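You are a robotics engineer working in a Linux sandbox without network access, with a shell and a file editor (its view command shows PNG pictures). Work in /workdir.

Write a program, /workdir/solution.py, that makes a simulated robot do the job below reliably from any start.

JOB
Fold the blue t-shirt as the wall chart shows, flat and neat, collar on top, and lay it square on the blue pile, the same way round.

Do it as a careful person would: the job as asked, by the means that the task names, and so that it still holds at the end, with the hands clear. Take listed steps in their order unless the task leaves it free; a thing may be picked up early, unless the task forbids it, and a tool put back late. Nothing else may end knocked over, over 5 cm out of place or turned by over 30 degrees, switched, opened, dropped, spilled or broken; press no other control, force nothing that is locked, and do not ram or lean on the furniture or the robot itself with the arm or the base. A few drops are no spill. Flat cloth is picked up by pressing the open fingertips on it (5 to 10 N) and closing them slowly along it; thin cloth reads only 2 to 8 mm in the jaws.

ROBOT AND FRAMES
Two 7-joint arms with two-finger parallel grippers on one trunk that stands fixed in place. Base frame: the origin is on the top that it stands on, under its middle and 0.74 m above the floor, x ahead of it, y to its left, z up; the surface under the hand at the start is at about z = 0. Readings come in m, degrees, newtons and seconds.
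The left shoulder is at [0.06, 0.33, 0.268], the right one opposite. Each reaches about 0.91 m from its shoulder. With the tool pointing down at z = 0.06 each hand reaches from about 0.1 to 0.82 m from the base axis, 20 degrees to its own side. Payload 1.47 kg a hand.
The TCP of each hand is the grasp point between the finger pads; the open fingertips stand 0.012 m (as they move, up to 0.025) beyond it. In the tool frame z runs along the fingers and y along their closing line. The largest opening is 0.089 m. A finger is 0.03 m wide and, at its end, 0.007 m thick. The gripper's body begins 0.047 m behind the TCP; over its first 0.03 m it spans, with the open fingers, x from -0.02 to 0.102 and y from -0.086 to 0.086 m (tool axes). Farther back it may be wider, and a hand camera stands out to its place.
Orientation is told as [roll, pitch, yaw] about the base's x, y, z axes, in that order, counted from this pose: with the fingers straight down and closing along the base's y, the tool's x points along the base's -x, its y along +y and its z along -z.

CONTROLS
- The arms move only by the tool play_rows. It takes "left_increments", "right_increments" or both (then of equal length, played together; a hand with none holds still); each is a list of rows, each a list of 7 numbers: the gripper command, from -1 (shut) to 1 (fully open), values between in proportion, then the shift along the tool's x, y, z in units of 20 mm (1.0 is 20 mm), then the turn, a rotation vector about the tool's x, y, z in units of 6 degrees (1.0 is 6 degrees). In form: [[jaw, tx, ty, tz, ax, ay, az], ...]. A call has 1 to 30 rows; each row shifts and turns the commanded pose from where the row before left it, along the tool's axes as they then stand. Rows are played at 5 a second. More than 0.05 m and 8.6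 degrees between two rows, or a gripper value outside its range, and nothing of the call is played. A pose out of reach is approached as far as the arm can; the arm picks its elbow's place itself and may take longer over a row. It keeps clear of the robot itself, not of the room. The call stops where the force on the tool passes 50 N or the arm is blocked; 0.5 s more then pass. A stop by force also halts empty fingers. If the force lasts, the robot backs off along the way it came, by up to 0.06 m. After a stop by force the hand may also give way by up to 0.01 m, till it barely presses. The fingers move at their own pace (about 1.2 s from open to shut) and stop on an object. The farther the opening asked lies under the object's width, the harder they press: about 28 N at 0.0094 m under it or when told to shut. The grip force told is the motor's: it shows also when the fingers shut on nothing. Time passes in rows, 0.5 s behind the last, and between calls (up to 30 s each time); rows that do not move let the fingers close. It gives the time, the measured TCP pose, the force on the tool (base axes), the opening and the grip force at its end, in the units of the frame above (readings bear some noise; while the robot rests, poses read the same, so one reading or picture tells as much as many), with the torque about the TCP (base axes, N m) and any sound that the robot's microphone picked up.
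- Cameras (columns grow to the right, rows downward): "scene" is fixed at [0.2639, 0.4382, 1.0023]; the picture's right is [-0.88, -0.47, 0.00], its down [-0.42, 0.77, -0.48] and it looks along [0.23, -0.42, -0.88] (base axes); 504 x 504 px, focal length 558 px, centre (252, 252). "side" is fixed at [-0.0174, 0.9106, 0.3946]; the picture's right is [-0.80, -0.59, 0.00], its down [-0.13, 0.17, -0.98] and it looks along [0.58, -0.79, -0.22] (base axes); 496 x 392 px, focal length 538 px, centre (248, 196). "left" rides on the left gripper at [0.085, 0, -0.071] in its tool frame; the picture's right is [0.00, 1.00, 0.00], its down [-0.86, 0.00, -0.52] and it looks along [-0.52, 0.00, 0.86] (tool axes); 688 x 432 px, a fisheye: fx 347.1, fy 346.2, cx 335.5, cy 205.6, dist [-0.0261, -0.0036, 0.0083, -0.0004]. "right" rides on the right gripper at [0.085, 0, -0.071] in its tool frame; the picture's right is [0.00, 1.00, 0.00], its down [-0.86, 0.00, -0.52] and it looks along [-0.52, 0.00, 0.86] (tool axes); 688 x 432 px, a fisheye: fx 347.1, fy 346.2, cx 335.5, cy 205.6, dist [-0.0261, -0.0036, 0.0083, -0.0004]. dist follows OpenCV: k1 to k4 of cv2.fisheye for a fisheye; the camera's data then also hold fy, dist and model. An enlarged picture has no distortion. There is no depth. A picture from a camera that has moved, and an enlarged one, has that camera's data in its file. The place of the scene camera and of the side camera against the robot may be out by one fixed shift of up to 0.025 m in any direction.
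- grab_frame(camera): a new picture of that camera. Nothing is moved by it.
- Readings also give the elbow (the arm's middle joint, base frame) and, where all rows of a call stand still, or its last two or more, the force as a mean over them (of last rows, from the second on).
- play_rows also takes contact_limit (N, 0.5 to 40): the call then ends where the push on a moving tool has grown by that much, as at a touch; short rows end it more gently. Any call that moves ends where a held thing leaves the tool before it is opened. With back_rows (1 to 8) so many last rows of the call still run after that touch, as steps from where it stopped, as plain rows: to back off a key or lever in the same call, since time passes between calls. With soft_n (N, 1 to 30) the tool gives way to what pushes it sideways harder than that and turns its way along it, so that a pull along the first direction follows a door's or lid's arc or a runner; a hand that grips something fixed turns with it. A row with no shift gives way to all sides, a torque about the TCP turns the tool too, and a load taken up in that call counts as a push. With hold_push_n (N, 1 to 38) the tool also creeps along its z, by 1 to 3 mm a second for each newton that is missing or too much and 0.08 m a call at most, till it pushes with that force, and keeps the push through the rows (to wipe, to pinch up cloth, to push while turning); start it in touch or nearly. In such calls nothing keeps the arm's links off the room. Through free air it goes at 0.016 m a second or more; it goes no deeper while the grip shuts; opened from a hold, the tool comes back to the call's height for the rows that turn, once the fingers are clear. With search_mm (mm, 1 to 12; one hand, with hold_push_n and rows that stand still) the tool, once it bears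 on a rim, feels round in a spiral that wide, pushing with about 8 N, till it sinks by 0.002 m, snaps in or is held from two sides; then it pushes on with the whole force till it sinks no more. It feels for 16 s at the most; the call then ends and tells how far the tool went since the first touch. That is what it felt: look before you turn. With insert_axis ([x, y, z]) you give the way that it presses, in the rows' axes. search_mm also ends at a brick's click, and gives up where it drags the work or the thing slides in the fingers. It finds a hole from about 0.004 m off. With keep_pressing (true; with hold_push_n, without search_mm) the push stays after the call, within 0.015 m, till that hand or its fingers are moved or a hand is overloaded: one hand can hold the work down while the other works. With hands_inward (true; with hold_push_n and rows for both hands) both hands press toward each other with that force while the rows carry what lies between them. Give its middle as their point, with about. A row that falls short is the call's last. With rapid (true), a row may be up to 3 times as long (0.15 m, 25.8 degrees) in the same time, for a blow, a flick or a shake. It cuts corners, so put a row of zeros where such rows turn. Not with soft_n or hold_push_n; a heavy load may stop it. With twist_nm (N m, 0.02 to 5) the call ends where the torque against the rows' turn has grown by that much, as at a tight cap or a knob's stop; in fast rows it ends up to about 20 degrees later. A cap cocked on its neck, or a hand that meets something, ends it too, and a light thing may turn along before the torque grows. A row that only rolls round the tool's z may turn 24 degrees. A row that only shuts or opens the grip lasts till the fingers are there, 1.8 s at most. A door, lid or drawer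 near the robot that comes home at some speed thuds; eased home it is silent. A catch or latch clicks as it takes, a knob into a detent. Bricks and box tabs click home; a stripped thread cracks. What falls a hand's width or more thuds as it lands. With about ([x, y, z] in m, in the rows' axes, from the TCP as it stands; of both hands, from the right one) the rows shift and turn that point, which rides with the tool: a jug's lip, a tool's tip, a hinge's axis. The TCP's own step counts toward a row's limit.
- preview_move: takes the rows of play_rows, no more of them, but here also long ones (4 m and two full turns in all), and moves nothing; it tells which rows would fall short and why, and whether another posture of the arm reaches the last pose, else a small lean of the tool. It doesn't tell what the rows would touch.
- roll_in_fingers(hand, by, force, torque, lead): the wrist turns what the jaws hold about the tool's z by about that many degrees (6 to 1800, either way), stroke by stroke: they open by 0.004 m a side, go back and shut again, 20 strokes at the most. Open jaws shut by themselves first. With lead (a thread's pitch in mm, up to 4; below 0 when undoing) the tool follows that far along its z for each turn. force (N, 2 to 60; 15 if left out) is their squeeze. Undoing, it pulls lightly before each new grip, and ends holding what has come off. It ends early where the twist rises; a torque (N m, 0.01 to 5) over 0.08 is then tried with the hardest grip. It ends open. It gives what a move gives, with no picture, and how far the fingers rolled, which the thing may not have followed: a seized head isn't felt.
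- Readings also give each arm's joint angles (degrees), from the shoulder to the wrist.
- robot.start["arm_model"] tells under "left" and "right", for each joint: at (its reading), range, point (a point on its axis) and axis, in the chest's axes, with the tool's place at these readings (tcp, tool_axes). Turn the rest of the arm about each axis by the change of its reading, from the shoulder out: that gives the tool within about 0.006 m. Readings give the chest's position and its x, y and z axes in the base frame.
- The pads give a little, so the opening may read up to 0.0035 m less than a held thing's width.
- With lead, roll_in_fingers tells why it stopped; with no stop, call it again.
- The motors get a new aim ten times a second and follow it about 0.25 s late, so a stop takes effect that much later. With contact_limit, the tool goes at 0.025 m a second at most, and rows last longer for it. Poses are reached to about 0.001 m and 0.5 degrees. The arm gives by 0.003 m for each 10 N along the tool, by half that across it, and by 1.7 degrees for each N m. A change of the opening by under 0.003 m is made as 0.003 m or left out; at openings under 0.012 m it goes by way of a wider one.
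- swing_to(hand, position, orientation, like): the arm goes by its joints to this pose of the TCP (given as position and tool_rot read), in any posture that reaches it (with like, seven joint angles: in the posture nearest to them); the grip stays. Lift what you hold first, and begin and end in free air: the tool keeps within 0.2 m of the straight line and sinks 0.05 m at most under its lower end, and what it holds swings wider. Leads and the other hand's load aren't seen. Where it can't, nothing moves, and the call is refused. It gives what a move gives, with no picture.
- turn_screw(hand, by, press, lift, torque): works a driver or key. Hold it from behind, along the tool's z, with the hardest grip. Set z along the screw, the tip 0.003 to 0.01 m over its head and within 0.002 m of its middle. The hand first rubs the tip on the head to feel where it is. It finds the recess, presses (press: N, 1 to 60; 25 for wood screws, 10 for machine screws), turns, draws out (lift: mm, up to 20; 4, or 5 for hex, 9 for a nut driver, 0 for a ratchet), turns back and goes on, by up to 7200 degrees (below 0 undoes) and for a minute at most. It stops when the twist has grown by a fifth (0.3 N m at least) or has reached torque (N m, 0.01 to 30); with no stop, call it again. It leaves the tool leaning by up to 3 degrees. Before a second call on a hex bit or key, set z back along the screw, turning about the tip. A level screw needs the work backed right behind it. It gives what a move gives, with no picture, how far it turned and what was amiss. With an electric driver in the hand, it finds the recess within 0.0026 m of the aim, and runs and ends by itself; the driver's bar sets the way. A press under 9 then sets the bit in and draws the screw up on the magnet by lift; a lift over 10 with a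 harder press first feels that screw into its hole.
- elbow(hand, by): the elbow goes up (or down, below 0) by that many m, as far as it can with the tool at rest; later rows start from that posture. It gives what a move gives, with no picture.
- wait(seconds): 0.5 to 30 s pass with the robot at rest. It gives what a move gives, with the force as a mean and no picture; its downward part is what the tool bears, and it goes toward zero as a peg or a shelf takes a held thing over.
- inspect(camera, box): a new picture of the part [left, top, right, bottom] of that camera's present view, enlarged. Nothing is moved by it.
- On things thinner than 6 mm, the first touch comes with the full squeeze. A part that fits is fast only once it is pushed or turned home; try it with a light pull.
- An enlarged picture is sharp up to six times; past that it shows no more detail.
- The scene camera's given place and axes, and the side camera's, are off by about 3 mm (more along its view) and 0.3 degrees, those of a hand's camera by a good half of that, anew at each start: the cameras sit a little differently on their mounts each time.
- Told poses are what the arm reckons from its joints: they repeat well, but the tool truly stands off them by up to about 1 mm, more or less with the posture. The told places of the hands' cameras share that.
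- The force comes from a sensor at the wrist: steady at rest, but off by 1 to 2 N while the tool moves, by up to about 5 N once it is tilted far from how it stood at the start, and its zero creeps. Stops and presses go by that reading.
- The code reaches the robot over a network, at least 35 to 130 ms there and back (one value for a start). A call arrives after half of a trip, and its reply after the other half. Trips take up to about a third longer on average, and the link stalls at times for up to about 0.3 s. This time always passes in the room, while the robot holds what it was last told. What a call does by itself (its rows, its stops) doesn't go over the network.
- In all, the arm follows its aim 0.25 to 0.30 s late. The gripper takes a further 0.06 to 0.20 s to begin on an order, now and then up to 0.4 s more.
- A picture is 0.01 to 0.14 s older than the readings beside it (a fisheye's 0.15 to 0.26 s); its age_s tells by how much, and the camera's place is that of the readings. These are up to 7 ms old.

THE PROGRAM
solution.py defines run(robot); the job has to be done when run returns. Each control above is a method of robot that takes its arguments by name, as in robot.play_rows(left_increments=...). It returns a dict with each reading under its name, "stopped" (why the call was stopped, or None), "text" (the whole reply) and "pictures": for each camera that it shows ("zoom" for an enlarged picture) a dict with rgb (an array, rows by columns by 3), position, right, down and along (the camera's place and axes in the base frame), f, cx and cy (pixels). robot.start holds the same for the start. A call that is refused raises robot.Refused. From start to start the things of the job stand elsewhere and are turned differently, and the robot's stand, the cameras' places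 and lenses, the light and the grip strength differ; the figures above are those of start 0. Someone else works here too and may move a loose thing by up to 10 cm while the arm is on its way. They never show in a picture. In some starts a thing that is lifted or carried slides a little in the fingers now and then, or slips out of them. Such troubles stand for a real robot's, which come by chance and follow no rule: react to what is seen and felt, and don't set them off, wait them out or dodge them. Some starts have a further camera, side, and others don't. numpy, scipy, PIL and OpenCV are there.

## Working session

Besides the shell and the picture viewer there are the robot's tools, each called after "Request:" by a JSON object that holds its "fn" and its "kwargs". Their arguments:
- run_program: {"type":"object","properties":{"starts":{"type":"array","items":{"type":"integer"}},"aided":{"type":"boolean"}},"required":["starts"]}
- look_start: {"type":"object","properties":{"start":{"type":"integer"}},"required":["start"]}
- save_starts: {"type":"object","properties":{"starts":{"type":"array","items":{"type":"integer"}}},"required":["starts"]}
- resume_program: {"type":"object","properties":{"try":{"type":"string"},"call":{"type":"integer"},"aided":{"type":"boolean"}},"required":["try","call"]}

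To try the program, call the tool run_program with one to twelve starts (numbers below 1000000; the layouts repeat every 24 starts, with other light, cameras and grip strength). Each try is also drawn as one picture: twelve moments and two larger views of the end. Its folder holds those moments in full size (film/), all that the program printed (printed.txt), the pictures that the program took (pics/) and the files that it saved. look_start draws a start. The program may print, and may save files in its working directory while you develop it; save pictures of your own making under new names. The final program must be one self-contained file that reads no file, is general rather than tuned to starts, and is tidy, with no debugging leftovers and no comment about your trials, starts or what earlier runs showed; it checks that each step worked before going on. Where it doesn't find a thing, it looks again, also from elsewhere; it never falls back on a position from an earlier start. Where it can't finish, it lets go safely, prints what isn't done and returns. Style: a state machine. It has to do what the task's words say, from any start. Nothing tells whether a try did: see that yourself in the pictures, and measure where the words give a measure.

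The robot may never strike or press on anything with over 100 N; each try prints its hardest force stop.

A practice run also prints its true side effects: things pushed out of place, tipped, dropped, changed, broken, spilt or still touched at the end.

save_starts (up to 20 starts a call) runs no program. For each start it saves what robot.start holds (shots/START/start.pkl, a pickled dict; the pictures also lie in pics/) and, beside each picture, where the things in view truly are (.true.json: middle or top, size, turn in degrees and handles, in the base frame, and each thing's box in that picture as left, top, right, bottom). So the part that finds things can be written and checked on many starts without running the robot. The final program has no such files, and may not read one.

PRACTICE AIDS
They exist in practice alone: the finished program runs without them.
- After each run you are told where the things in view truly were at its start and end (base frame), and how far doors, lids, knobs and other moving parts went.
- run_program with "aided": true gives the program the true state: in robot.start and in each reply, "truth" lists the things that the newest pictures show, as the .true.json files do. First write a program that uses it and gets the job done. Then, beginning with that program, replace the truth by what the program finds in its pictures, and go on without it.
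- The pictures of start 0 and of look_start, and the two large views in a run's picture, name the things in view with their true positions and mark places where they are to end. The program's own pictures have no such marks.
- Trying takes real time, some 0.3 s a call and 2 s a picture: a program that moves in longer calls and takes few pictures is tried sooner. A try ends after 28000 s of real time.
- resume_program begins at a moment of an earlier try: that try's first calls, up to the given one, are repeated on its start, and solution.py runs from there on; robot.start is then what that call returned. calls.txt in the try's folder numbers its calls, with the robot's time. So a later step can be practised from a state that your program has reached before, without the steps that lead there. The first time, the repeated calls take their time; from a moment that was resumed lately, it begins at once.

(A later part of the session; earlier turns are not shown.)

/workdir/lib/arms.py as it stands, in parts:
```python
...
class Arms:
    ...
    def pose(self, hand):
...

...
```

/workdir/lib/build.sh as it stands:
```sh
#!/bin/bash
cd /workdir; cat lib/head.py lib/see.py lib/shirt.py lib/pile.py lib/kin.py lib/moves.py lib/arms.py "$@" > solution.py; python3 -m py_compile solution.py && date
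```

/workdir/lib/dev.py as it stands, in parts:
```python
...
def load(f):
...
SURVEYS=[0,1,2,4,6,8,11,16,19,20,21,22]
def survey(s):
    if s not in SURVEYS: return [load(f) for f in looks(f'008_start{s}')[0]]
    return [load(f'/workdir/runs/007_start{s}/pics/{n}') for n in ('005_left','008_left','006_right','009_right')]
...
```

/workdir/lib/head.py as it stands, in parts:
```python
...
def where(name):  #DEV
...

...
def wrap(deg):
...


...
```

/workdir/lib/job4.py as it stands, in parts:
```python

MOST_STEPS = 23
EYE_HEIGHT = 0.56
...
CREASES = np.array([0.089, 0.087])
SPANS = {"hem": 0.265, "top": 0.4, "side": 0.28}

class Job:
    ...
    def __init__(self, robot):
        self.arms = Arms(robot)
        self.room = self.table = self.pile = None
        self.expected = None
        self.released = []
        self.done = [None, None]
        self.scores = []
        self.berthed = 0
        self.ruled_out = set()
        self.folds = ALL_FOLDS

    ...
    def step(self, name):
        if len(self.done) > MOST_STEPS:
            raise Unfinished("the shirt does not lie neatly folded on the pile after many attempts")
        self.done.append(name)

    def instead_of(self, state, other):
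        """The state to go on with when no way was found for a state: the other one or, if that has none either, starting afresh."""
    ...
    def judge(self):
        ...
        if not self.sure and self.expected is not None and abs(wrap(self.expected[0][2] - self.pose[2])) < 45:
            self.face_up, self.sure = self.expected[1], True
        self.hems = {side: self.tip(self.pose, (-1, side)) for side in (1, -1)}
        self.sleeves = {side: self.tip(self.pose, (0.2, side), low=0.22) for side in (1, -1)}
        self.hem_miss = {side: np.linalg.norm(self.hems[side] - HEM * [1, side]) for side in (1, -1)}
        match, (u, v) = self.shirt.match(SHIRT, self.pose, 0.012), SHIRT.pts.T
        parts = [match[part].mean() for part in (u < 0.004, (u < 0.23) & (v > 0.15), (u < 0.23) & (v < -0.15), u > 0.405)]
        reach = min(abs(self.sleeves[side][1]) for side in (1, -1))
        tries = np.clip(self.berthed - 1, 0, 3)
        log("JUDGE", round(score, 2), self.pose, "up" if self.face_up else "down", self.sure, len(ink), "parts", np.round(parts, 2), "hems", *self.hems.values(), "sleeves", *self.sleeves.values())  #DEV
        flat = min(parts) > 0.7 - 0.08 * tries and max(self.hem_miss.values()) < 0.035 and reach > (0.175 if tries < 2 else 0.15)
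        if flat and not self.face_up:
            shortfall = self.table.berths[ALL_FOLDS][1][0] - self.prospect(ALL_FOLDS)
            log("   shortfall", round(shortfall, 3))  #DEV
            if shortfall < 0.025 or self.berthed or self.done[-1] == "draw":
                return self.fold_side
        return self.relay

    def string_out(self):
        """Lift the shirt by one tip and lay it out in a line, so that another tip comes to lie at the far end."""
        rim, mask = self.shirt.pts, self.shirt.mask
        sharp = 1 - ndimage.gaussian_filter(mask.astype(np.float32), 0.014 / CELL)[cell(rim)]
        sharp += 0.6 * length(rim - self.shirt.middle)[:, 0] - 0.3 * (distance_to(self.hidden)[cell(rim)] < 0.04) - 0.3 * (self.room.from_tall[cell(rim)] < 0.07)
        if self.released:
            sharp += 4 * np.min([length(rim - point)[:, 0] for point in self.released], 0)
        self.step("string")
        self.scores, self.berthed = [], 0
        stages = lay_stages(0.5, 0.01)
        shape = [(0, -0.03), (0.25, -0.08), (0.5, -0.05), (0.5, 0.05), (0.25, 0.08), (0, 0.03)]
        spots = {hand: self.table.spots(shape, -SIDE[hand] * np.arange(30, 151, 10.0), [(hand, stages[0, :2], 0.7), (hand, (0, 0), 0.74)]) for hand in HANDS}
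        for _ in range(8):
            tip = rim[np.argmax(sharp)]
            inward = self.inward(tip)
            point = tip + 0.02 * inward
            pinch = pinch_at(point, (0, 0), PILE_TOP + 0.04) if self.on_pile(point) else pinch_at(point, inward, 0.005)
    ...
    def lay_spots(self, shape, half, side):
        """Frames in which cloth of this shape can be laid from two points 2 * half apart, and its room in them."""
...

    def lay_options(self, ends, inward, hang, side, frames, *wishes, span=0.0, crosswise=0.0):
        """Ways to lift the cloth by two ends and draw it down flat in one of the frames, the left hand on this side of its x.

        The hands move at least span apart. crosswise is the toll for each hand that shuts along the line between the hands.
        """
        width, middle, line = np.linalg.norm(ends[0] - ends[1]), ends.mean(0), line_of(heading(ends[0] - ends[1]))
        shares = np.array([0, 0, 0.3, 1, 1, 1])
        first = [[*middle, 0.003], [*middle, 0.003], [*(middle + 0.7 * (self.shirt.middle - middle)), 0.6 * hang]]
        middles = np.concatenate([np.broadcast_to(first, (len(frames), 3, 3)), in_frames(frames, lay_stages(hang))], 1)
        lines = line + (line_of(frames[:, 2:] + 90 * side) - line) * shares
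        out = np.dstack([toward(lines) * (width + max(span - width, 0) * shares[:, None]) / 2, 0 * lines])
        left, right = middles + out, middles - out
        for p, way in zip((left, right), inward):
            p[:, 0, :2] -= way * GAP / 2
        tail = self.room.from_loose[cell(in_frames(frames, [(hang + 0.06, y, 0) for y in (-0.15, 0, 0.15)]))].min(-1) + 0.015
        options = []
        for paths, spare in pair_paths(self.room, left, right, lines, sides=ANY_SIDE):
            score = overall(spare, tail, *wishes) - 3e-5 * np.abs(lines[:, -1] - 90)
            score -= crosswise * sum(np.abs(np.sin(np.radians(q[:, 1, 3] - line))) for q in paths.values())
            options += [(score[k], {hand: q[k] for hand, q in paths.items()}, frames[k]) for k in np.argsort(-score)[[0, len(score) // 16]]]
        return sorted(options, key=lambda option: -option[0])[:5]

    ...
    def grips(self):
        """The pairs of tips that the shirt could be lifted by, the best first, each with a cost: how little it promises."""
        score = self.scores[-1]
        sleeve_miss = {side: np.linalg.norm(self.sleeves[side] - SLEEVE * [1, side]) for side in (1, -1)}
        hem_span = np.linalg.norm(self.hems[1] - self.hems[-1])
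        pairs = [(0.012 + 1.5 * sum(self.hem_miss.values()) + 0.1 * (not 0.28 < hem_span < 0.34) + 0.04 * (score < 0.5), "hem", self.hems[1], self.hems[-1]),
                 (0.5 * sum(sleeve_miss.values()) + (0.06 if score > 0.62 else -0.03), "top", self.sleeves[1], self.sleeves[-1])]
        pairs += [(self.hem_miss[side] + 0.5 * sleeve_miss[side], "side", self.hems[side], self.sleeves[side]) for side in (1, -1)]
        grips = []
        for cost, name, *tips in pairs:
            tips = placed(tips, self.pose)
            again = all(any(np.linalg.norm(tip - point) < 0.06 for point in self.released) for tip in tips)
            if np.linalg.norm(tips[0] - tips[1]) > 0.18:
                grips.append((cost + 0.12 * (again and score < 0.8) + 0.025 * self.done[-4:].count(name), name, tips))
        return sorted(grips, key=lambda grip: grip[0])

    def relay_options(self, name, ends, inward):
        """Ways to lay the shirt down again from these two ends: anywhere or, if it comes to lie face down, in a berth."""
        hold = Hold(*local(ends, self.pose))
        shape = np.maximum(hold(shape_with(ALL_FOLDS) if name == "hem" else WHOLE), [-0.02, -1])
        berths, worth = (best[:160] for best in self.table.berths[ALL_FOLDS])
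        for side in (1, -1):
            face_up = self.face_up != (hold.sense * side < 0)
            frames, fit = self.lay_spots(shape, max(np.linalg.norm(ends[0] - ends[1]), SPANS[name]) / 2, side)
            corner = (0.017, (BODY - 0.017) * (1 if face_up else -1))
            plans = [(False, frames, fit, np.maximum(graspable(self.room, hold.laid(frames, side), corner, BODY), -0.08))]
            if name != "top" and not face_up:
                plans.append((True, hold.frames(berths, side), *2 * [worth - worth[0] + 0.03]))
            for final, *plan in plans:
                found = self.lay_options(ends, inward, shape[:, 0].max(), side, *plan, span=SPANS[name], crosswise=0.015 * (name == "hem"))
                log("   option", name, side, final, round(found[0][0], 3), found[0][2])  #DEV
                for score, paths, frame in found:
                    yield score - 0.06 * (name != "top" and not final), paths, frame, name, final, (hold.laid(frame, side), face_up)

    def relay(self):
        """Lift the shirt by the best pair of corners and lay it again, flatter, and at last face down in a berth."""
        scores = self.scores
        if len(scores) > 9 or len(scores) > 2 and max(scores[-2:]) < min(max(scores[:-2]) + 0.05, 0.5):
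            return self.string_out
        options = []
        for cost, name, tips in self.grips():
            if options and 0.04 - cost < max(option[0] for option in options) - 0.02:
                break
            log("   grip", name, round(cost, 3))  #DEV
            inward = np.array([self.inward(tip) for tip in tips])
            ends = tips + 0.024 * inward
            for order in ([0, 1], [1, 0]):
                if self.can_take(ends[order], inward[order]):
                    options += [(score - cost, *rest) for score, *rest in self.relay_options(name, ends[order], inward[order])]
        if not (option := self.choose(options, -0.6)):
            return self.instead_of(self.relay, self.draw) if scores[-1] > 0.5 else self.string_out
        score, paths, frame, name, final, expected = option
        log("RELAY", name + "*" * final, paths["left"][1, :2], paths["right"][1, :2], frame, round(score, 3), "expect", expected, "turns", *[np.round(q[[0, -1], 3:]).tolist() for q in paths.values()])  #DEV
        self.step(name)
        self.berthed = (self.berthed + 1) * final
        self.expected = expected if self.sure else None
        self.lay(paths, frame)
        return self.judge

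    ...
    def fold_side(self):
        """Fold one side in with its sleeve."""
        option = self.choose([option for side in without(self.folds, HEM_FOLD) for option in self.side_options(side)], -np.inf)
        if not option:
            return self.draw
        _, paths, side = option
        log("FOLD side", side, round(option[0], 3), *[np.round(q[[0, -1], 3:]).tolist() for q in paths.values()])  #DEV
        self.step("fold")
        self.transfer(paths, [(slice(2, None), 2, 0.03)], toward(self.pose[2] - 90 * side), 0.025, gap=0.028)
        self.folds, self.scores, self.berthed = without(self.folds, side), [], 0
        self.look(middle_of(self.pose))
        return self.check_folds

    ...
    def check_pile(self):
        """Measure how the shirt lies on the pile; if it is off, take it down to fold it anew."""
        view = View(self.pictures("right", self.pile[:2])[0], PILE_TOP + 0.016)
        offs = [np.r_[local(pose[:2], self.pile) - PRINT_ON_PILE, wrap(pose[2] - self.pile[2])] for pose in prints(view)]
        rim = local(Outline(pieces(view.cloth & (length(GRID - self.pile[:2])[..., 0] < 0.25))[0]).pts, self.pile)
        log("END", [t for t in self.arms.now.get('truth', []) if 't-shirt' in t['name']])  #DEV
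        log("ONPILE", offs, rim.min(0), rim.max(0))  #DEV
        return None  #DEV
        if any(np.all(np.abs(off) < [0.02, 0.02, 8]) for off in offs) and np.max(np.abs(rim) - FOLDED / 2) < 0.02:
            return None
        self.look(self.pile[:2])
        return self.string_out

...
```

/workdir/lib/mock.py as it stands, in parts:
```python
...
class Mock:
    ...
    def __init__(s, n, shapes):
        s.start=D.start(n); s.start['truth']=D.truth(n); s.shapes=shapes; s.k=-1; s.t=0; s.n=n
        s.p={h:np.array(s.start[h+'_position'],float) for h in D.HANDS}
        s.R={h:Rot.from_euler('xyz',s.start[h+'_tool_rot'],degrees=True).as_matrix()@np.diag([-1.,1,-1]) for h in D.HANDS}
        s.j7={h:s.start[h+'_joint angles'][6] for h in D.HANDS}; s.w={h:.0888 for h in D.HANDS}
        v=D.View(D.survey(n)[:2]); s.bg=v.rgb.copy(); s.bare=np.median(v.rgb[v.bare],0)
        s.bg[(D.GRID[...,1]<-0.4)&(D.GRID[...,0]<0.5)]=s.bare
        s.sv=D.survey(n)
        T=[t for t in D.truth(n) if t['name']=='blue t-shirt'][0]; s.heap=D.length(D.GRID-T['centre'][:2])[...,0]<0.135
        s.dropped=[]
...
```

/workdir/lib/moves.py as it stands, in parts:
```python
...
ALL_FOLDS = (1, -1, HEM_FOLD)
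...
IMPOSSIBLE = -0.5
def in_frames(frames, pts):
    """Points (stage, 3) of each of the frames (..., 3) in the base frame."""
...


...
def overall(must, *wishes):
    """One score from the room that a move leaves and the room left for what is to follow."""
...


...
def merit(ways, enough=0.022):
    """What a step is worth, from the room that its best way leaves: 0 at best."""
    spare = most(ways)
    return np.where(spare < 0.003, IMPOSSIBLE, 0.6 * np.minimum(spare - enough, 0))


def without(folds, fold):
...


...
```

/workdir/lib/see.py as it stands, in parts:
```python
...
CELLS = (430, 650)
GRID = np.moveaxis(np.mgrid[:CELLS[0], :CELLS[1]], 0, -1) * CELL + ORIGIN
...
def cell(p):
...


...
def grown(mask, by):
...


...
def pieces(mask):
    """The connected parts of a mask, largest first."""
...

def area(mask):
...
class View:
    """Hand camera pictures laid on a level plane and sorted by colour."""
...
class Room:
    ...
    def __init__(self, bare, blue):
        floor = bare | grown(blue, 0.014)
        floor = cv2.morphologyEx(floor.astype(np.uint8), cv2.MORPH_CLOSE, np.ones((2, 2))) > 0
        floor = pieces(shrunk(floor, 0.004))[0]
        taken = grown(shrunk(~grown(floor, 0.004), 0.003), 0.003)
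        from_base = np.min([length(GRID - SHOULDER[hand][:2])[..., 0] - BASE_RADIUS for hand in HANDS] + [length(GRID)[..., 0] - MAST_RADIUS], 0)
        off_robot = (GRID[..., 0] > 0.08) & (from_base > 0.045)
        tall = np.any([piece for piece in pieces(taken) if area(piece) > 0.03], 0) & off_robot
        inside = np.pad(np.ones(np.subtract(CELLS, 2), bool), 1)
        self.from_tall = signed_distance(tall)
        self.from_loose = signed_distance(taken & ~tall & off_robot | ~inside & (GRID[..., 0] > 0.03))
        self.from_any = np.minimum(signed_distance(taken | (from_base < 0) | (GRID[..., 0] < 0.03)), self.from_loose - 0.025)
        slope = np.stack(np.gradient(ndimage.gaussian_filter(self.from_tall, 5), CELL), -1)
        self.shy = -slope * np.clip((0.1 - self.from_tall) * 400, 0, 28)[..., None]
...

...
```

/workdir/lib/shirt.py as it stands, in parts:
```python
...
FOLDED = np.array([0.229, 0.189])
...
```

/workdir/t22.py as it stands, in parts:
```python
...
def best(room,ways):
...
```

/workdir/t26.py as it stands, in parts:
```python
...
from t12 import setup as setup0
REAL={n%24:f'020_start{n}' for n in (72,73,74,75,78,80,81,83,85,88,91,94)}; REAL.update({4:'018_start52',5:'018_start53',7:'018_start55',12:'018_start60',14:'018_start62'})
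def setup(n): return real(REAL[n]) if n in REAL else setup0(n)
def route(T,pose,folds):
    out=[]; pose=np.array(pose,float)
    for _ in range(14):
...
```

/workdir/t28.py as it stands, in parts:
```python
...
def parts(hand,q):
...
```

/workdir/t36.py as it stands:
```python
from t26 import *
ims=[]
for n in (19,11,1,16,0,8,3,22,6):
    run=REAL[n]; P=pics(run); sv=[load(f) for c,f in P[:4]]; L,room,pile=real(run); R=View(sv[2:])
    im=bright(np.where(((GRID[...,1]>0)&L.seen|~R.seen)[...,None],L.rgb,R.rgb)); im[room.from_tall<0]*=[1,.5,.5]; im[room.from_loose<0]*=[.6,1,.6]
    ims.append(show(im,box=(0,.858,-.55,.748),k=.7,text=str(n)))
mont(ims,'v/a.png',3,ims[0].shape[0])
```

View /workdir/v/a.png

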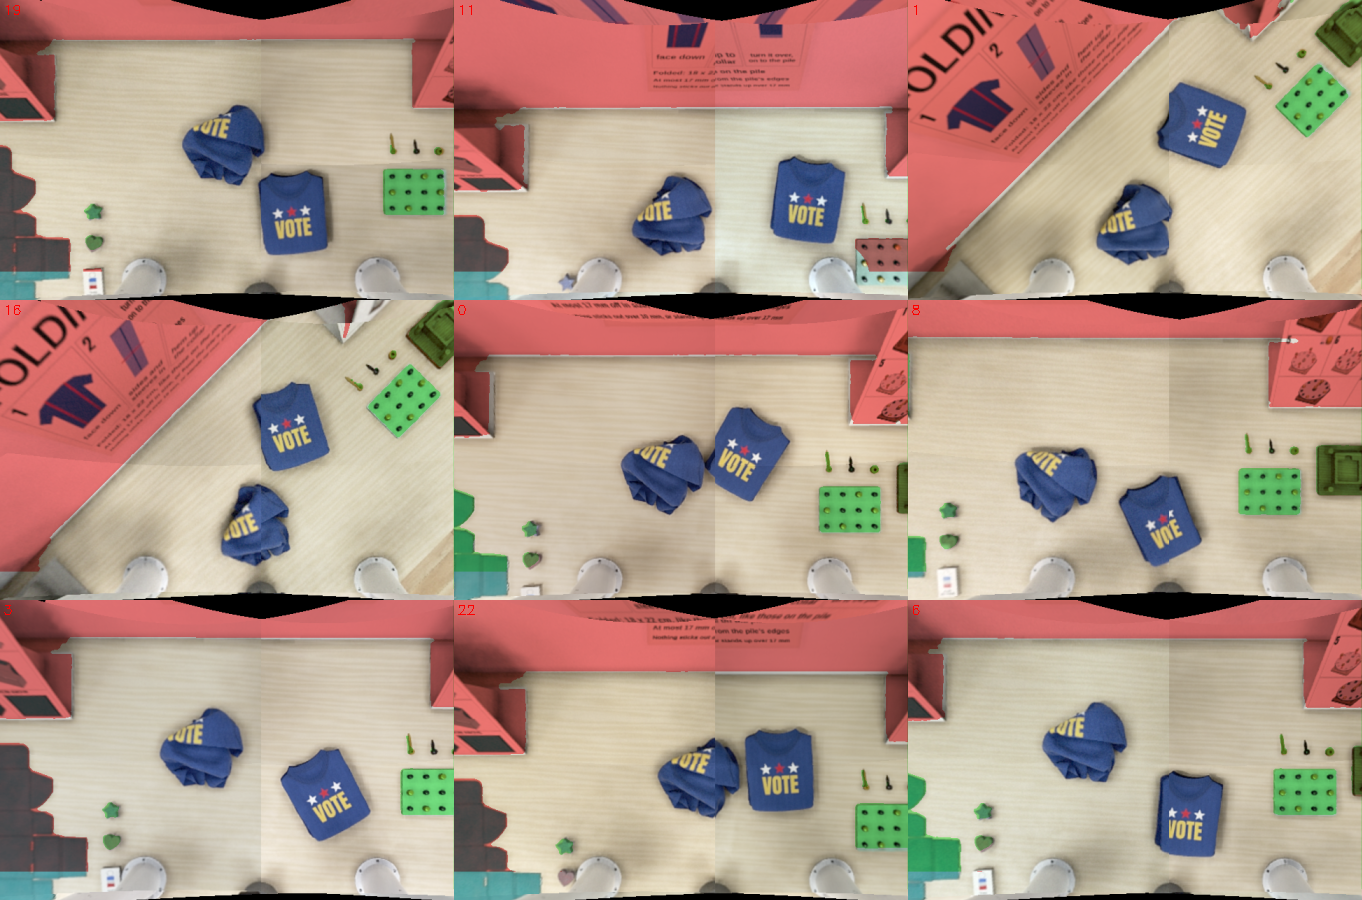

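```bash
cd /workdir; export OMP_NUM_THREADS=1; python3 - <<'E'
def sub(f,a,b,n=1):
    s=open(f).read(); assert s.count(a)>=1,(f,a); open(f,'w').write(s.replace(a,b) if n==0 else s.replace(a,b,n))
sub('lib/see.py','tall = np.any([piece for piece in pieces(taken) if area(piece) > 0.03], 0) & off_robot',
 'tall = np.any([piece for piece in pieces(taken & off_robot) if area(piece) > 0.03 and piece[-1].any()] + [np.zeros(CELLS, bool)], 0)')
E
python3 t36.py; (python3 t26.py v 11 > /tmp/a.txt; python3 t26.py 8 3 22 >> /tmp/a.txt &  python3 t26.py 0 19 4 6 > /tmp/b.txt; wait); cat /tmp/a.txt /tmp/b.txt
```

```text
== 11 27 s pile [ 0.286 -0.261 -8.042]
() [.08,-.25,60]-.152 [.24,-.15,70]-.095 [.16,-.27,80]-.072 [.42,-.31,90]-.069 [.44,-.19,100]-.065 [.48,-.19,110]-.062 [.48,-.25,120]-.040 [.50,-.19,130]-.036 [.54,-.11,140]-.033 [.54,-.05,150]-.031 [.54,-.13,160]-.007 [.54,-.07,170]-.004 [.54,.01,180]-.001 [.54,.15,190]-.003 [.54,.23,200]-.005 [.54,.31,210]-.006 [.54,.39,220]-.006 [.54,.41,230]-.008 [.52,.43,240]-.031 [.40,.39,250]-.035 [.34,.41,260]-.038 [.32,.39,270]-.042 [.30,.39,280]-.064 [.28,.39,290]-.067 [.20,.39,300]-.070
(0,) [.24,-.01,60]-.098 [.26,-.03,70]-.089 [.24,-.11,80]-.080 [.30,-.11,90]-.070 [.32,-.09,100]-.072 [.44,-.09,110]-.089 [.46,-.05,120]-.109 [.38,-.09,130]-.112 [.50,-.09,140]-.143 [.52,-.17,150]-.147 [.52,.15,160]-.167 [.36,.19,230]-.085
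(1, 0) [.24,.03,60]-.096 [.32,-.13,70]-.095 [.36,-.13,80]-.087 [.30,-.11,90]-.075 [.32,-.09,100]-.083 [.40,-.07,110]-.089 [.48,-.03,120]-.106 [.50,.05,130]-.131 [.48,.03,140]-.172 [.50,.01,150]-.173 [.52,.13,160]-.195 [.54,.19,170]-.207 [.52,.11,180]-.212 [.48,.21,190]-.224 [.46,.29,200]-.232
(-1, 0) [.20,.01,60]-.105 [.14,-.07,70]-.091 [.20,-.11,80]-.084 [.24,-.11,90]-.078 [.28,-.11,100]-.088 [.34,.05,110]-.100 [.32,-.09,120]-.135 [.36,-.09,130]-.136 [.40,-.09,140]-.149 [.42,-.09,150]-.189 [.48,.01,160]-.216 [.50,.07,170]-.213 [.52,.11,180]-.217
(1, -1, 0) [.20,.09,60]-.128 [.24,.07,70]-.119 [.28,-.13,80]-.102 [.32,-.11,90]-.096 [.36,-.09,100]-.097 [.38,-.07,110]-.107 [.42,-.03,120]-.166 [.44,.01,130]-.234 [.46,.05,140]-.250 [.48,.07,150]-.237 [.48,.03,160]-.218 [.50,.07,170]-.214 [.52,.11,180]-.218 [.50,.21,190]-.234
[ 0.32 -0.11 90.  ] [-0.096 -0.101 -0.111] fit 0.027 fold1 0.018 | draw(0, 1)->[0.24, -0.11, 90.0] fit 0.030 | fold-1 0.027 | fold0 0.010 | draw(-1, 0)->[0.5, -0.15, 130.0] fit 0.030 | draw(0, 1)->[0.54, -0.03, 170.0] fit 0.028 | turn 0.016
== 8 19 s pile [ 0.234  0.02  24.278]
[  0.58   0.03 110.  ] [-0.125 -0.138 -0.152] fit 0.022 fold1 0.026 | draw(0, 1)->[0.52, -0.07, 110.0] fit 0.020 | fold-1 0.005 | draw(-1, 0)->[0.58, -0.09, 120.0] fit 0.024 | draw(1, 0)->[0.6, 0.19, 160.0] fit 0.021 | fold0 0.016 | draw(-1, 0)->[0.7, 0.23, 170.0] fit 0.026 | turn 0.017
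== 3 32 s pile [ 0.304 -0.184 29.39 ]
[  0.54   0.21 190.  ] [-0.023 -0.03  -0.037] fit 0.017 fold1 0.024 | draw(0, 1)->[0.54, 0.15, 200.0] fit 0.022 | fold-1 0.021 | fold0 0.023 | turn 0.024
== 22 33 s pile [ 0.368 -0.187  2.467]
[  0.52   0.13 180.  ] [-0.009 -0.02  -0.024] fit 0.022 fold1 0.023 | fold-1 0.023 | fold0 0.017 | turn 0.019
== 0 27 s pile [  0.415  -0.089 -31.454]
[  0.58   0.25 180.  ] [-0.031 -0.047 -0.053] fit 0.02 fold1 0.039 | draw(0, 1)->[0.56, 0.21, 190.0] fit 0.024 | fold-1 0.008 | fold0 0.022 | turn 0.024
== 19 26 s pile [ 0.253 -0.095  6.269]
[  0.64   0.15 160.  ] [-0.03  -0.044 -0.055] fit 0.03 fold1 0.040 | draw(0, 1)->[0.62, 0.13, 180.0] fit 0.020 | fold-1 0.028 | fold0 0.027 | turn 0.012
== 4 24 s pile [ 0.265 -0.104  3.742]
[  0.6    0.25 180.  ] [-0.026 -0.03  -0.045] fit 0.03 fold1 0.029 | draw(0, 1)->[0.52, 0.13, 180.0] fit 0.015 | fold-1 0.023 | fold0 0.017 | turn 0.019
== 6 24 s pile [ 0.247 -0.056 -4.446]
[  0.58   0.05 120.  ] [-0.077 -0.095 -0.099] fit 0.029 fold1 0.034 | draw(0, 1)->[0.5, 0.01, 110.0] fit 0.024 | fold-1 0.013 | fold0 0.023 | draw(-1, 0)->[0.74, -0.05, 150.0] fit 0.018 | turn 0.009
```

View /workdir/v/a.png

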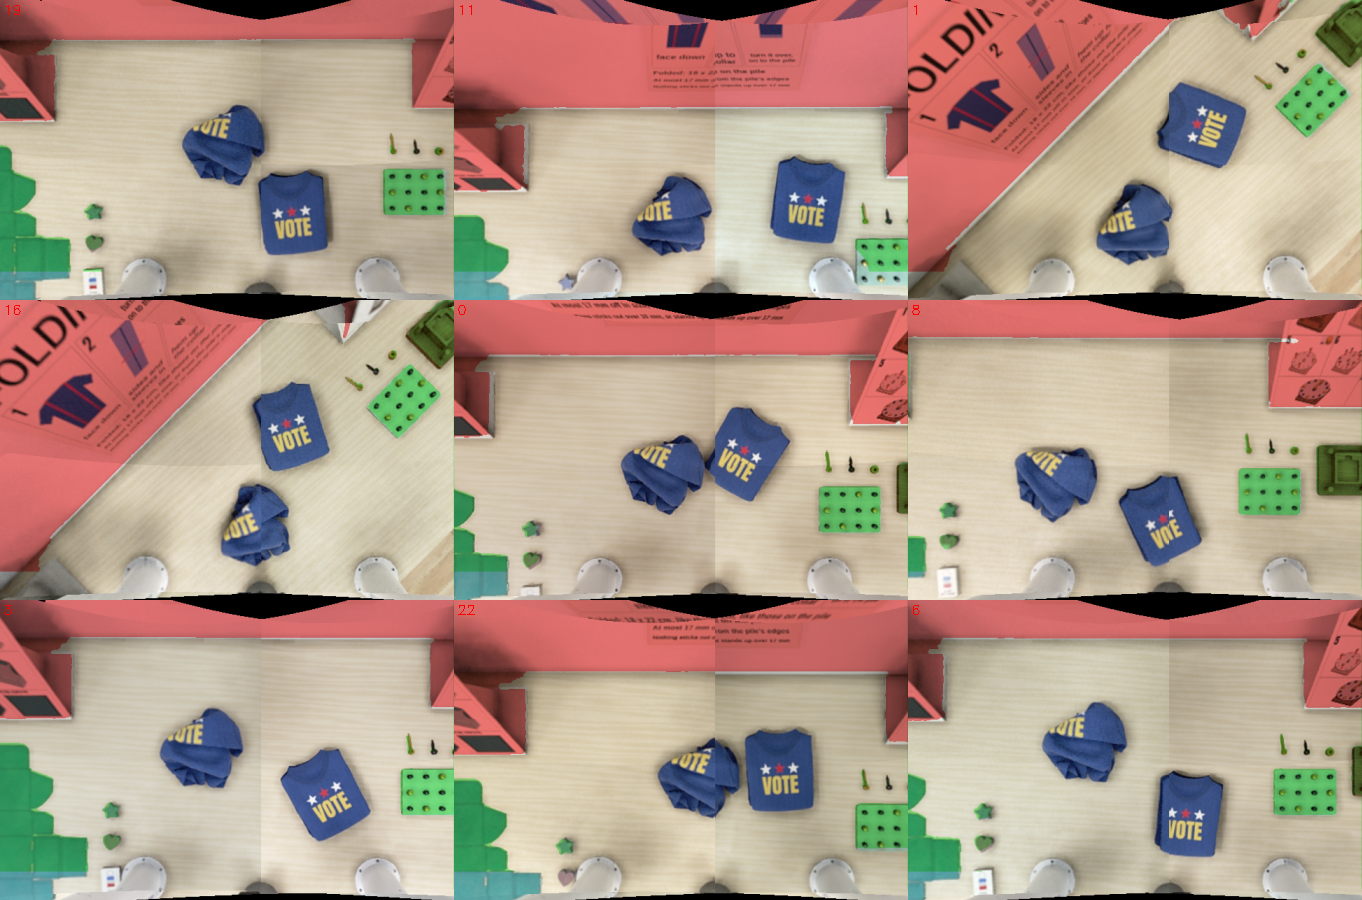

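```bash
cd /workdir; export OMP_NUM_THREADS=1; python3 - <<'E'
def sub(f,a,b,n=1):
    s=open(f).read(); assert s.count(a)>=1,(f,a); open(f,'w').write(s.replace(a,b) if n==0 else s.replace(a,b,n))
M='lib/moves.py'; J='lib/job4.py'
sub(M,'return np.where(spare < 0.003, IMPOSSIBLE, 0.6 * np.minimum(spare - enough, 0))','return np.where(spare < -0.004, IMPOSSIBLE, 0.6 * np.minimum(spare - enough, 0) + 10 * np.minimum(spare - 0.004, 0))')
sub(J,'MOST_STEPS = 23','MOST_STEPS = 38')
sub(J,'SPANS = {"hem": 0.265, "top": 0.4, "side": 0.28}','SPANS = {"hem": (0.265, 0.283), "top": (0.4, 0.4), "side": (0.28, 0.28)}')
sub(J,'''        self.berthed = 0
''','''        self.berthed = False
        self.misfits = []
''')
sub(J,'''        tries = np.clip(self.berthed - 1, 0, 3)
''','''        self.hem_clear = min(parts[:3]) > 0.85 and max(self.hem_miss.values()) < 0.016
        ease = np.clip((len(self.misfits) - 1) // 2, 0, 3)
''')
sub(J,'''        flat = min(parts) > 0.7 - 0.08 * tries and max(self.hem_miss.values()) < 0.035 and reach > (0.175 if tries < 2 else 0.15)
''','''        flat = min(parts[:3]) > 0.7 - 0.08 * ease and parts[3] > 0.7 and max(self.hem_miss.values()) < 0.035 + 0.004 * ease and reach > 0.175 - 0.007 * ease
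        if self.berthed and not flat:
            self.misfits.append((self.done[-1], self.pose))
''')
sub(J,'''            if shortfall < 0.025 or self.berthed or self.done[-1] == "draw":''','''            if shortfall < 0.025 + 0.04 * ease or self.berthed or self.done[-1] == "draw":''')
sub(J,'''        self.done.append(name)
''','''        self.done.append(name)
        self.berthed = False
''')
sub(J,'self.scores, self.berthed = [], 0','self.scores = []')
sub(J,'self.folds, self.scores, self.berthed = without(self.folds, side), [], 0','self.folds, self.scores = without(self.folds, side), []')
sub(J,'self.berthed = (self.berthed + 1) * final','self.berthed = final')
sub(J,'pairs = [(0.012 + 1.5 * sum','pairs = [(-0.015 + 1.5 * sum')
sub(J,'0.04 * (score < 0.5), "hem"','0.05 * (score < 0.5 and not self.hem_clear), "hem"')
sub(J,'''            if np.linalg.norm(tips[0] - tips[1]) > 0.18:
                grips.append((cost + 0.12 * (again and score < 0.8) +''','''            if np.linalg.norm(tips[0] - tips[1]) > 0.18:
                grips.append((cost + 0.12 * (again and score < 0.8 and not (name == "hem" and self.hem_clear)) +''')
sub(J,'''        berths, worth = (best[:160] for best in self.table.berths[ALL_FOLDS])
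''','''        berths, worth = (best[:160] for best in self.table.berths[ALL_FOLDS])
        worth = worth - worth[0] + 0.03 - 0.015 * sum(np.abs(wrap(berths[:, 2] - pose[2])) < 25 for grip, pose in self.misfits if grip == name)
        width = np.linalg.norm(ends[0] - ends[1])
        span = max(width, np.clip(width + 0.006, *SPANS[name]))
''')
sub(J,'frames, fit = self.lay_spots(shape, max(np.linalg.norm(ends[0] - ends[1]), SPANS[name]) / 2, side)','frames, fit = self.lay_spots(shape, span / 2, side)')
sub(J,'*2 * [worth - worth[0] + 0.03]))','worth, worth))')
sub(J,'span=SPANS[name], crosswise','span=span, crosswise')
sub(J,'''        tail = self.room.from_loose[cell(in_frames(frames, [(hang + 0.06, y, 0) for y in (-0.15, 0, 0.15)]))].min(-1) + 0.015
''','''        tail = cell(in_frames(frames, [(hang + 0.05, y, 0) for y in np.linspace(-0.15, 0.15, 5)]))
        tolls = 3e-5 * np.abs(lines[:, -1] - 90) - 0.3 * np.minimum(self.room.free[tail], 0).mean(-1)
''')
sub(J,'score = overall(spare, tail, *wishes) - 3e-5 * np.abs(lines[:, -1] - 90)','score = overall(spare, self.room.from_loose[tail].min(-1) + 0.01, *wishes) - tolls')
sub(J,'if len(scores) > 9 or len(scores) > 2 and max','if len(scores) > 13 or len(scores) > 2 and not self.hem_clear and max')
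sub(J,'''        return None  #DEV
        if any(np.all(np.abs(off) < [0.02, 0.02, 8]) for off in offs) and np.max(np.abs(rim) - FOLDED / 2) < 0.02:
            return None
''','''        again = self.done.count("pile") == 1 and len(self.done) < 19  #DEV
        if again: offs = []  #DEV
        if any(np.all(np.abs(off) < [0.026, 0.022, 10]) for off in offs) and np.max(np.abs(rim) - FOLDED / 2) < 0.023:
            return None
''')
sub('lib/dev.py','def survey(s):\n','''REAL={n%24:f'020_start{n}' for n in (72,73,74,75,78,80,81,83,85,88,91,94)}; REAL.update({4:'018_start52',5:'018_start53',7:'018_start55',12:'018_start60',14:'018_start62'})
def survey(s):
    if s in REAL: return [load(f) for f in sorted((f for f in glob.glob(f'/workdir/runs/{REAL[s]}/pics/*.json') if not os.path.basename(f).startswith('000') and 'true' not in f),key=lambda f:int(os.path.basename(f).split('_')[0]))[:4]]
''')
sub('lib/mock.py',"        s.bg[(D.GRID[...,1]<-0.4)&(D.GRID[...,0]<0.5)]=s.bare\n","""        if len(D.survey(n))>2: r=D.View(D.survey(n)[2:]); m=(D.GRID[...,1]<-0.28)&r.seen; s.bg[m]=np.clip(r.rgb[m]*s.bare/np.median(r.rgb[r.bare],0),0,255); s.bg[m&r.bare]=s.bare
        else: s.bg[(D.GRID[...,1]<-0.4)&(D.GRID[...,0]<0.5)]=s.bare
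        s.bg[v.bare&~D.grown(v.cloth,.01)]=s.bare
""")
E
sed -i 's/^        again = self.done.count("pile") == 1 and len(self.done) < 19  #DEV/        again = self.done.count("pile") == 1 and len(self.done) < 19 and not hasattr(self.arms.robot, "shapes")  #DEV/' lib/job4.py
bash lib/build.sh lib/job4.py; (python3 t6.py 1 8 > /tmp/a.txt 2>&1 &  python3 t6.py 16 11 > /tmp/b.txt 2>&1; wait); cat /tmp/a.txt /tmp/b.txt
```

```text
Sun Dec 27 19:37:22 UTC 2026
===== 1 29 s 430 sim
str | spread | top | side*[ .076 -.258 35.596] | hem | side*[ .128 .22 312.404] | side 1 -.057 | DRAW (0, 1) [ .368 .244 -128.768] [ .42 .23 240. ] -.06 | side -1 -.017 | DRAW (0, -1) [ .422 .228 -120.171] [ .36 .19 240. ] -.02 | hem | TURN | ONPILE
===== 8 30 s 441 sim
str | spread | top | hem*[ .54 -.11 89.809] | side 1 -.124 | DRAW (0, 1) [ .542 -.133 91.49 ] [ .5 -.13 100. ] -.13 | side -1 -.085 | hem | DRAW (0, -1) [ .499 -.126 100.171] [ .58 -.17 100. ] -.148 | DRAW (0, 1) [ .58 -.168 100.179] [ .62 .03 140. ] -.117 | DRAW (-1, 0) [ .62 .031 140.126] [ .74 .11 160. ] -.059 | TURN | ONPILE
===== 16 40 s 512 sim
str | spread | str | spread | top | hem*[ .368 .195 229.71 ] | side*[ .368 -.088 167.222] | hem*[ .367 .195 230.74 ] | side*[ .368 -.088 167.166] | hem*[ .367 .195 230.74 ] | side 1 -.093 | side -1 -.059 | hem | TURN | ONPILE
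Not done: the shirt does not lie neatly folded on the pile after many attempts
===== 11 65 s 1319 sim
str | spread | top | hem*[ .337 -.031 99.924] | side 1 -.103 | DRAW (0, 1) [ .344 -.055 101.684] [ .22 -.11 90. ] -.105 | side -1 -.073 | hem | DRAW (-1, 0) [ .22 -.106 90. ] [ .48 -.15 130. ] -.069 | TURN | ONPILE | str | spread | top | hem*[ .337 -.031 99.924] | side 1 -.103 | DRAW (0, 1) [ .344 -.055 101.684] [ .22 -.11 90. ] -.105 | side -1 -.073 | hem | DRAW (-1, 0) [ .22 -.106 90. ] [ .48 -.15 130. ] -.069 | TURN | ONPILE
```

```bash
cd /workdir; export OMP_NUM_THREADS=1; (python3 t6.py 16 > /tmp/a.txt 2>&1 &  python3 t6.py 1 > /tmp/b.txt 2>&1; wait); grep -v -E "BERTHS" /tmp/a.txt | cut -c1-170 | head -50; grep -v BERTHS /tmp/b.txt | cut -c1-170 | head -50
```

```text
===== 16 45 s 512 sim
JUDGE unknown [] 0.232
STRING left [0.139 0.111] [ 0.36 0.25 -120. ] 0.027
JUDGE unknown [] 0.475
RELAY spread [ 0.136 -0.124] [0.365 0.25 ] [ 0.08 0.03 -10. ] -0.03
JUDGE 0.56 [-0.048 -0.091 29.432] down False 0 parts [0.08 0. 1. 1. ] hems [0.32 0.238] [ 0.004 -0.155] sleeves [0.322 0.239] [ 0.322 -0.242]
 grip top -0.024
 grip side 0.006
 grip hem 0.707
 option hem 1 False -0.108 [ 0.1 0.03 -10. ]
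 option hem 1 True -1.021 [ 0.186 0.005 30.18 ]
 option hem -1 False -0.072 [ 0.28 0.19 270. ]
STRING right [0.353 0.08 ] [ 0.36 -0.29 120. ] 0.031
JUDGE unknown [] 0.475
RELAY spread [ 0.363 -0.289] [0.148 0.092] [ 0.34 -0.03 120. ] -0.012
JUDGE 0.6 [ 0.515 -0.05 159.424] down False 0 parts [0.08 0. 0.99 1. ] hems [0.318 0.235] [ 0.005 -0.155] sleeves [0.324 0.238] [ 0.32 -0.242]
 grip top -0.023
 option top 1 False -0.034 [ 0.16 0.23 -60. ]
 option top -1 False -1.013 [ 0.38 0.01 140. ]
 grip side 0.008
RELAY top [0.295 0.265] [ 0.137 -0.137] [ 0.16 0.23 -60. ] -0.011 expect (array([ 0.322, -0.045, 120.86 ]), np.False_) turns [[-21.0, -2.0, 1.0], [-60.0, 7.0, 10.0]] [[69
JUDGE 0.61 [ 0.327 -0.049 122.561] down False 0 parts [0.93 1. 1. 0. ] hems [0.002 0.155] [ 0.001 -0.154] sleeves [0.267 0.213] [ 0.317 -0.242]
 grip hem -0.006
 option hem 1 False -0.041 [ 0.16 -0.15 70. ]
 option hem 1 True -0.033 [ 0.166 -0.152 69.71 ]
 option hem -1 False -0.049 [ 0.34 0.27 240. ]
 option hem 1 False -0.055 [ 0.16 -0.17 70. ]
 option hem -1 False -0.048 [ 0.34 0.27 240. ]
 option hem -1 True -0.015 [ 0.368 0.195 229.71 ]
 grip side 0.006
 grip top 0.03
 grip side 0.035
RELAY hem* [0.433 0.04 ] [ 0.2 -0.107] [ 0.368 0.195 229.71 ] -0.009 expect (array([ 0.38, 0.21, -130. ]), np.False_) turns [[-58.0, 0.0, 0.0], [50.0, -12.0, 3.0]] [[32.0
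JUDGE 0.75 [ 0.385 0.206 -128.449] down True 0 parts [1. 0.65 1. 1. ] hems [0.003 0.154] [ 0.003 -0.155] sleeves [0.334 0.201] [ 0.333 -0.206]
 grip side 0.024
 option side 1 False -1.027 [ 0.2 0.23 -60. ]
 option side 1 True -1.006 [ 0.183 0.22 302.011]
 option side -1 False -1.034 [ 0.3 0.25 240. ]
 grip side 0.027
 option side 1 False -0.075 [ 0.16 0.25 -50. ]
 option side -1 False -1.028 [ 0.38 0.27 220. ]
 option side -1 True -0.027 [ 0.368 -0.088 167.222]
RELAY side* [0.48 0.104] [ 0.319 -0.163] [ 0.368 -0.088 167.222] -0.054 expect (array([ 0.28, 0.13, -110. ]), np.False_) turns [[-121.0, 0.0, 0.0], [-103.0, 0.0, 0.0]] [[
JUDGE 0.77 [ 0.286 0.126 -109.086] down True 0 parts [1. 0.5 0.99 0.99] hems [0.001 0.155] [ 0.005 -0.155] sleeves [0.319 0.243] [ 0.264 -0.208]
 grip hem 0.022
 option hem 1 False -0.047 [ 0.12 0.25 -70. ]
 option hem 1 True -0.044 [ 0.127 0.251 290.74 ]
 option hem -1 False -0.065 [ 0.34 0.27 240. ]
 option hem 1 False -0.022 [ 0.16 -0.17 70. ]
 option hem -1 False -0.02 [ 0.38 0.21 230. ]
===== 1 33 s 430 sim
JUDGE unknown [] 0.231
STRING left [0.325 0.123] [ 0.42 0.19 -130. ] 0.022
JUDGE unknown [] 0.474
RELAY spread [ 0.133 -0.138] [0.419 0.19 ] [ 0.08 0.03 -10. ] -0.016
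JUDGE 0.6 [ 0.001 0.186 -48.986] down False 0 parts [0.08 1. 0. 1. ] hems [0.005 0.155] [ 0.316 -0.237] sleeves [0.322 0.24 ] [ 0.322 -0.24 ]
 grip top -0.024
 option top 1 False -0.094 [ 0.08 0.05 -10. ]
 option top -1 False -0.089 [ 0.28 0.17 260. ]
 grip side 0.008
RELAY top [0.373 0.089] [ 0.049 -0.197] [ 0.28 0.17 260. ] -0.065 expect (array([ 0.223, -0.144, 79.6 ]), np.False_) turns [[-49.0, 0.0, 0.0], [68.0, -2.0, 35.0]] [[41.0,
JUDGE 0.54 [ 0.228 -0.147 81.162] down False 0 parts [0.86 1. 0.35 0. ] hems [0.003 0.156] [ 0.003 -0.113] sleeves [0.316 0.242] [ 0.316 -0.241]
 grip side 0.006
 option side 1 False -0.046 [ 0.08 -0.25 40. ]
 option side 1 True -0.086 [ 0.076 -0.258 35.596]
 option side -1 False -0.092 [ 0.36 0.23 230. ]
 grip side 0.047
 grip top 0.122
RELAY side* [0.059 0.19 ] [ 0.094 -0.107] [ 0.076 -0.258 35.596] -0.092 expect (array([ 0.3 , -0.35, 110. ]), np.False_) turns [[-83.0, -3.0, 26.0], [-54.0, 0.0, 6.0]] [[
JUDGE 0.82 [ 0.305 -0.353 111.778] down True 0 parts [0.99 1. 0.52 0.99] hems [0.004 0.156] [ 0.003 -0.155] sleeves [0.276 0.215] [ 0.32 -0.243]
 grip hem -0.003
 option hem 1 False -0.056 [ 0.16 -0.17 70. ]
 option hem -1 False -0.046 [ 0.36 0.25 240. ]
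 option hem -1 True -0.136 [ 0.207 0.291 289.895]
 grip side 0.03
 grip side 0.057
 option side 1 False -0.045 [ 0.08 -0.25 30. ]
 option side 1 True -0.104 [ 0.094 -0.265 31.494]
 option side -1 False -0.091 [ 0.36 0.25 240. ]
 grip top 0.114
RELAY hem [ 0.426 -0.283] [ 0.169 -0.385] [ 0.36 0.25 240. ] -0.103 expect (array([ 0.37 , 0.268, -119.895]), np.False_) turns [[-68.0, 2.0, -6.0], [60.0, -17.0, 1.0]] [[
JUDGE 0.74 [ 0.375 0.264 -118.223] down True 0 parts [1. 0.76 1. 1. ] hems [0.004 0.156] [ 0.004 -0.155] sleeves [0.371 0.169] [ 0.328 -0.203]
 grip side 0.051
 option side 1 False -0.037 [ 0.18 0.25 -50. ]
 option side 1 True 0.014 [ 0.128 0.22 312.404]
 option side -1 False -0.041 [ 0.28 0.23 250. ]
 grip side 0.075
RELAY side* [0.243 0.311] [0.064 0.062] [ 0.128 0.22 312.404] -0.037 expect (array([ 0.36, 0.25, -130. ]), np.False_) turns [[-36.0, -12.0, 9.0], [-48.0, -16.0, 1.0]] [[5
JUDGE 0.91 [ 0.366 0.245 -128.708] down True 0 parts [0.99 1. 1. 0.99] hems [0.003 0.154] [ 0.003 -0.155] sleeves [0.326 0.233] [ 0.294 -0.228]
 shortfall -0.002
 side 1 [0.02 0.136] [0.326 0.211] 0.181 [0.089 0.087] [ 0.007 -0.061]
 side -1 [0.022 0.138] [0.294 0.206] 0.166 [0.089 0.087] [-0.012 -0.053]
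FOLD side 1 -0.057 [[51.0, 0.0, 0.0], [51.0, 0.0, 0.0]] [[51.0, 0.0, 0.0], [51.0, 0.0, 0.0]]
CHECK (-1, 0) [ 0.368 0.244 -128.768] moved [-0. 0.003] [0.43 0.244] 0.94 [85 85 84 84 84 84 86 85 86 85]
 side -1 [0.023 0.138] [0.321 0.186] 0.166 [0.092 0.086] [-0.009 -0.024]
DRAW (0, 1) [ 0.368 0.244 -128.768] [ 0.42 0.23 240. ] -0.06
CHECK (-1, 0) [ 0.422 0.229 -120.049] moved [0. 0.002] [0.429 0.244] 0.94 [84 85 84 85 84 84 84 84 85 85]
 side -1 [0.023 0.138] [0.315 0.182] 0.182 [0.092 0.087] [ 0.009 -0.022]
FOLD side -1 -0.017 [[60.0, -9.0, -16.0], [60.0, 0.0, 0.0]] [[60.0, -8.0, -13.0], [60.0, 0.0, 0.0]]
CHECK (0,) [ 0.422 0.228 -120.171] moved [0.001 0.001] [0.428 0.174] 0.96 [87 87 87 87 87 87 87 88 87 88] [87 87 87 87 87 87 87 88 88 87]
```

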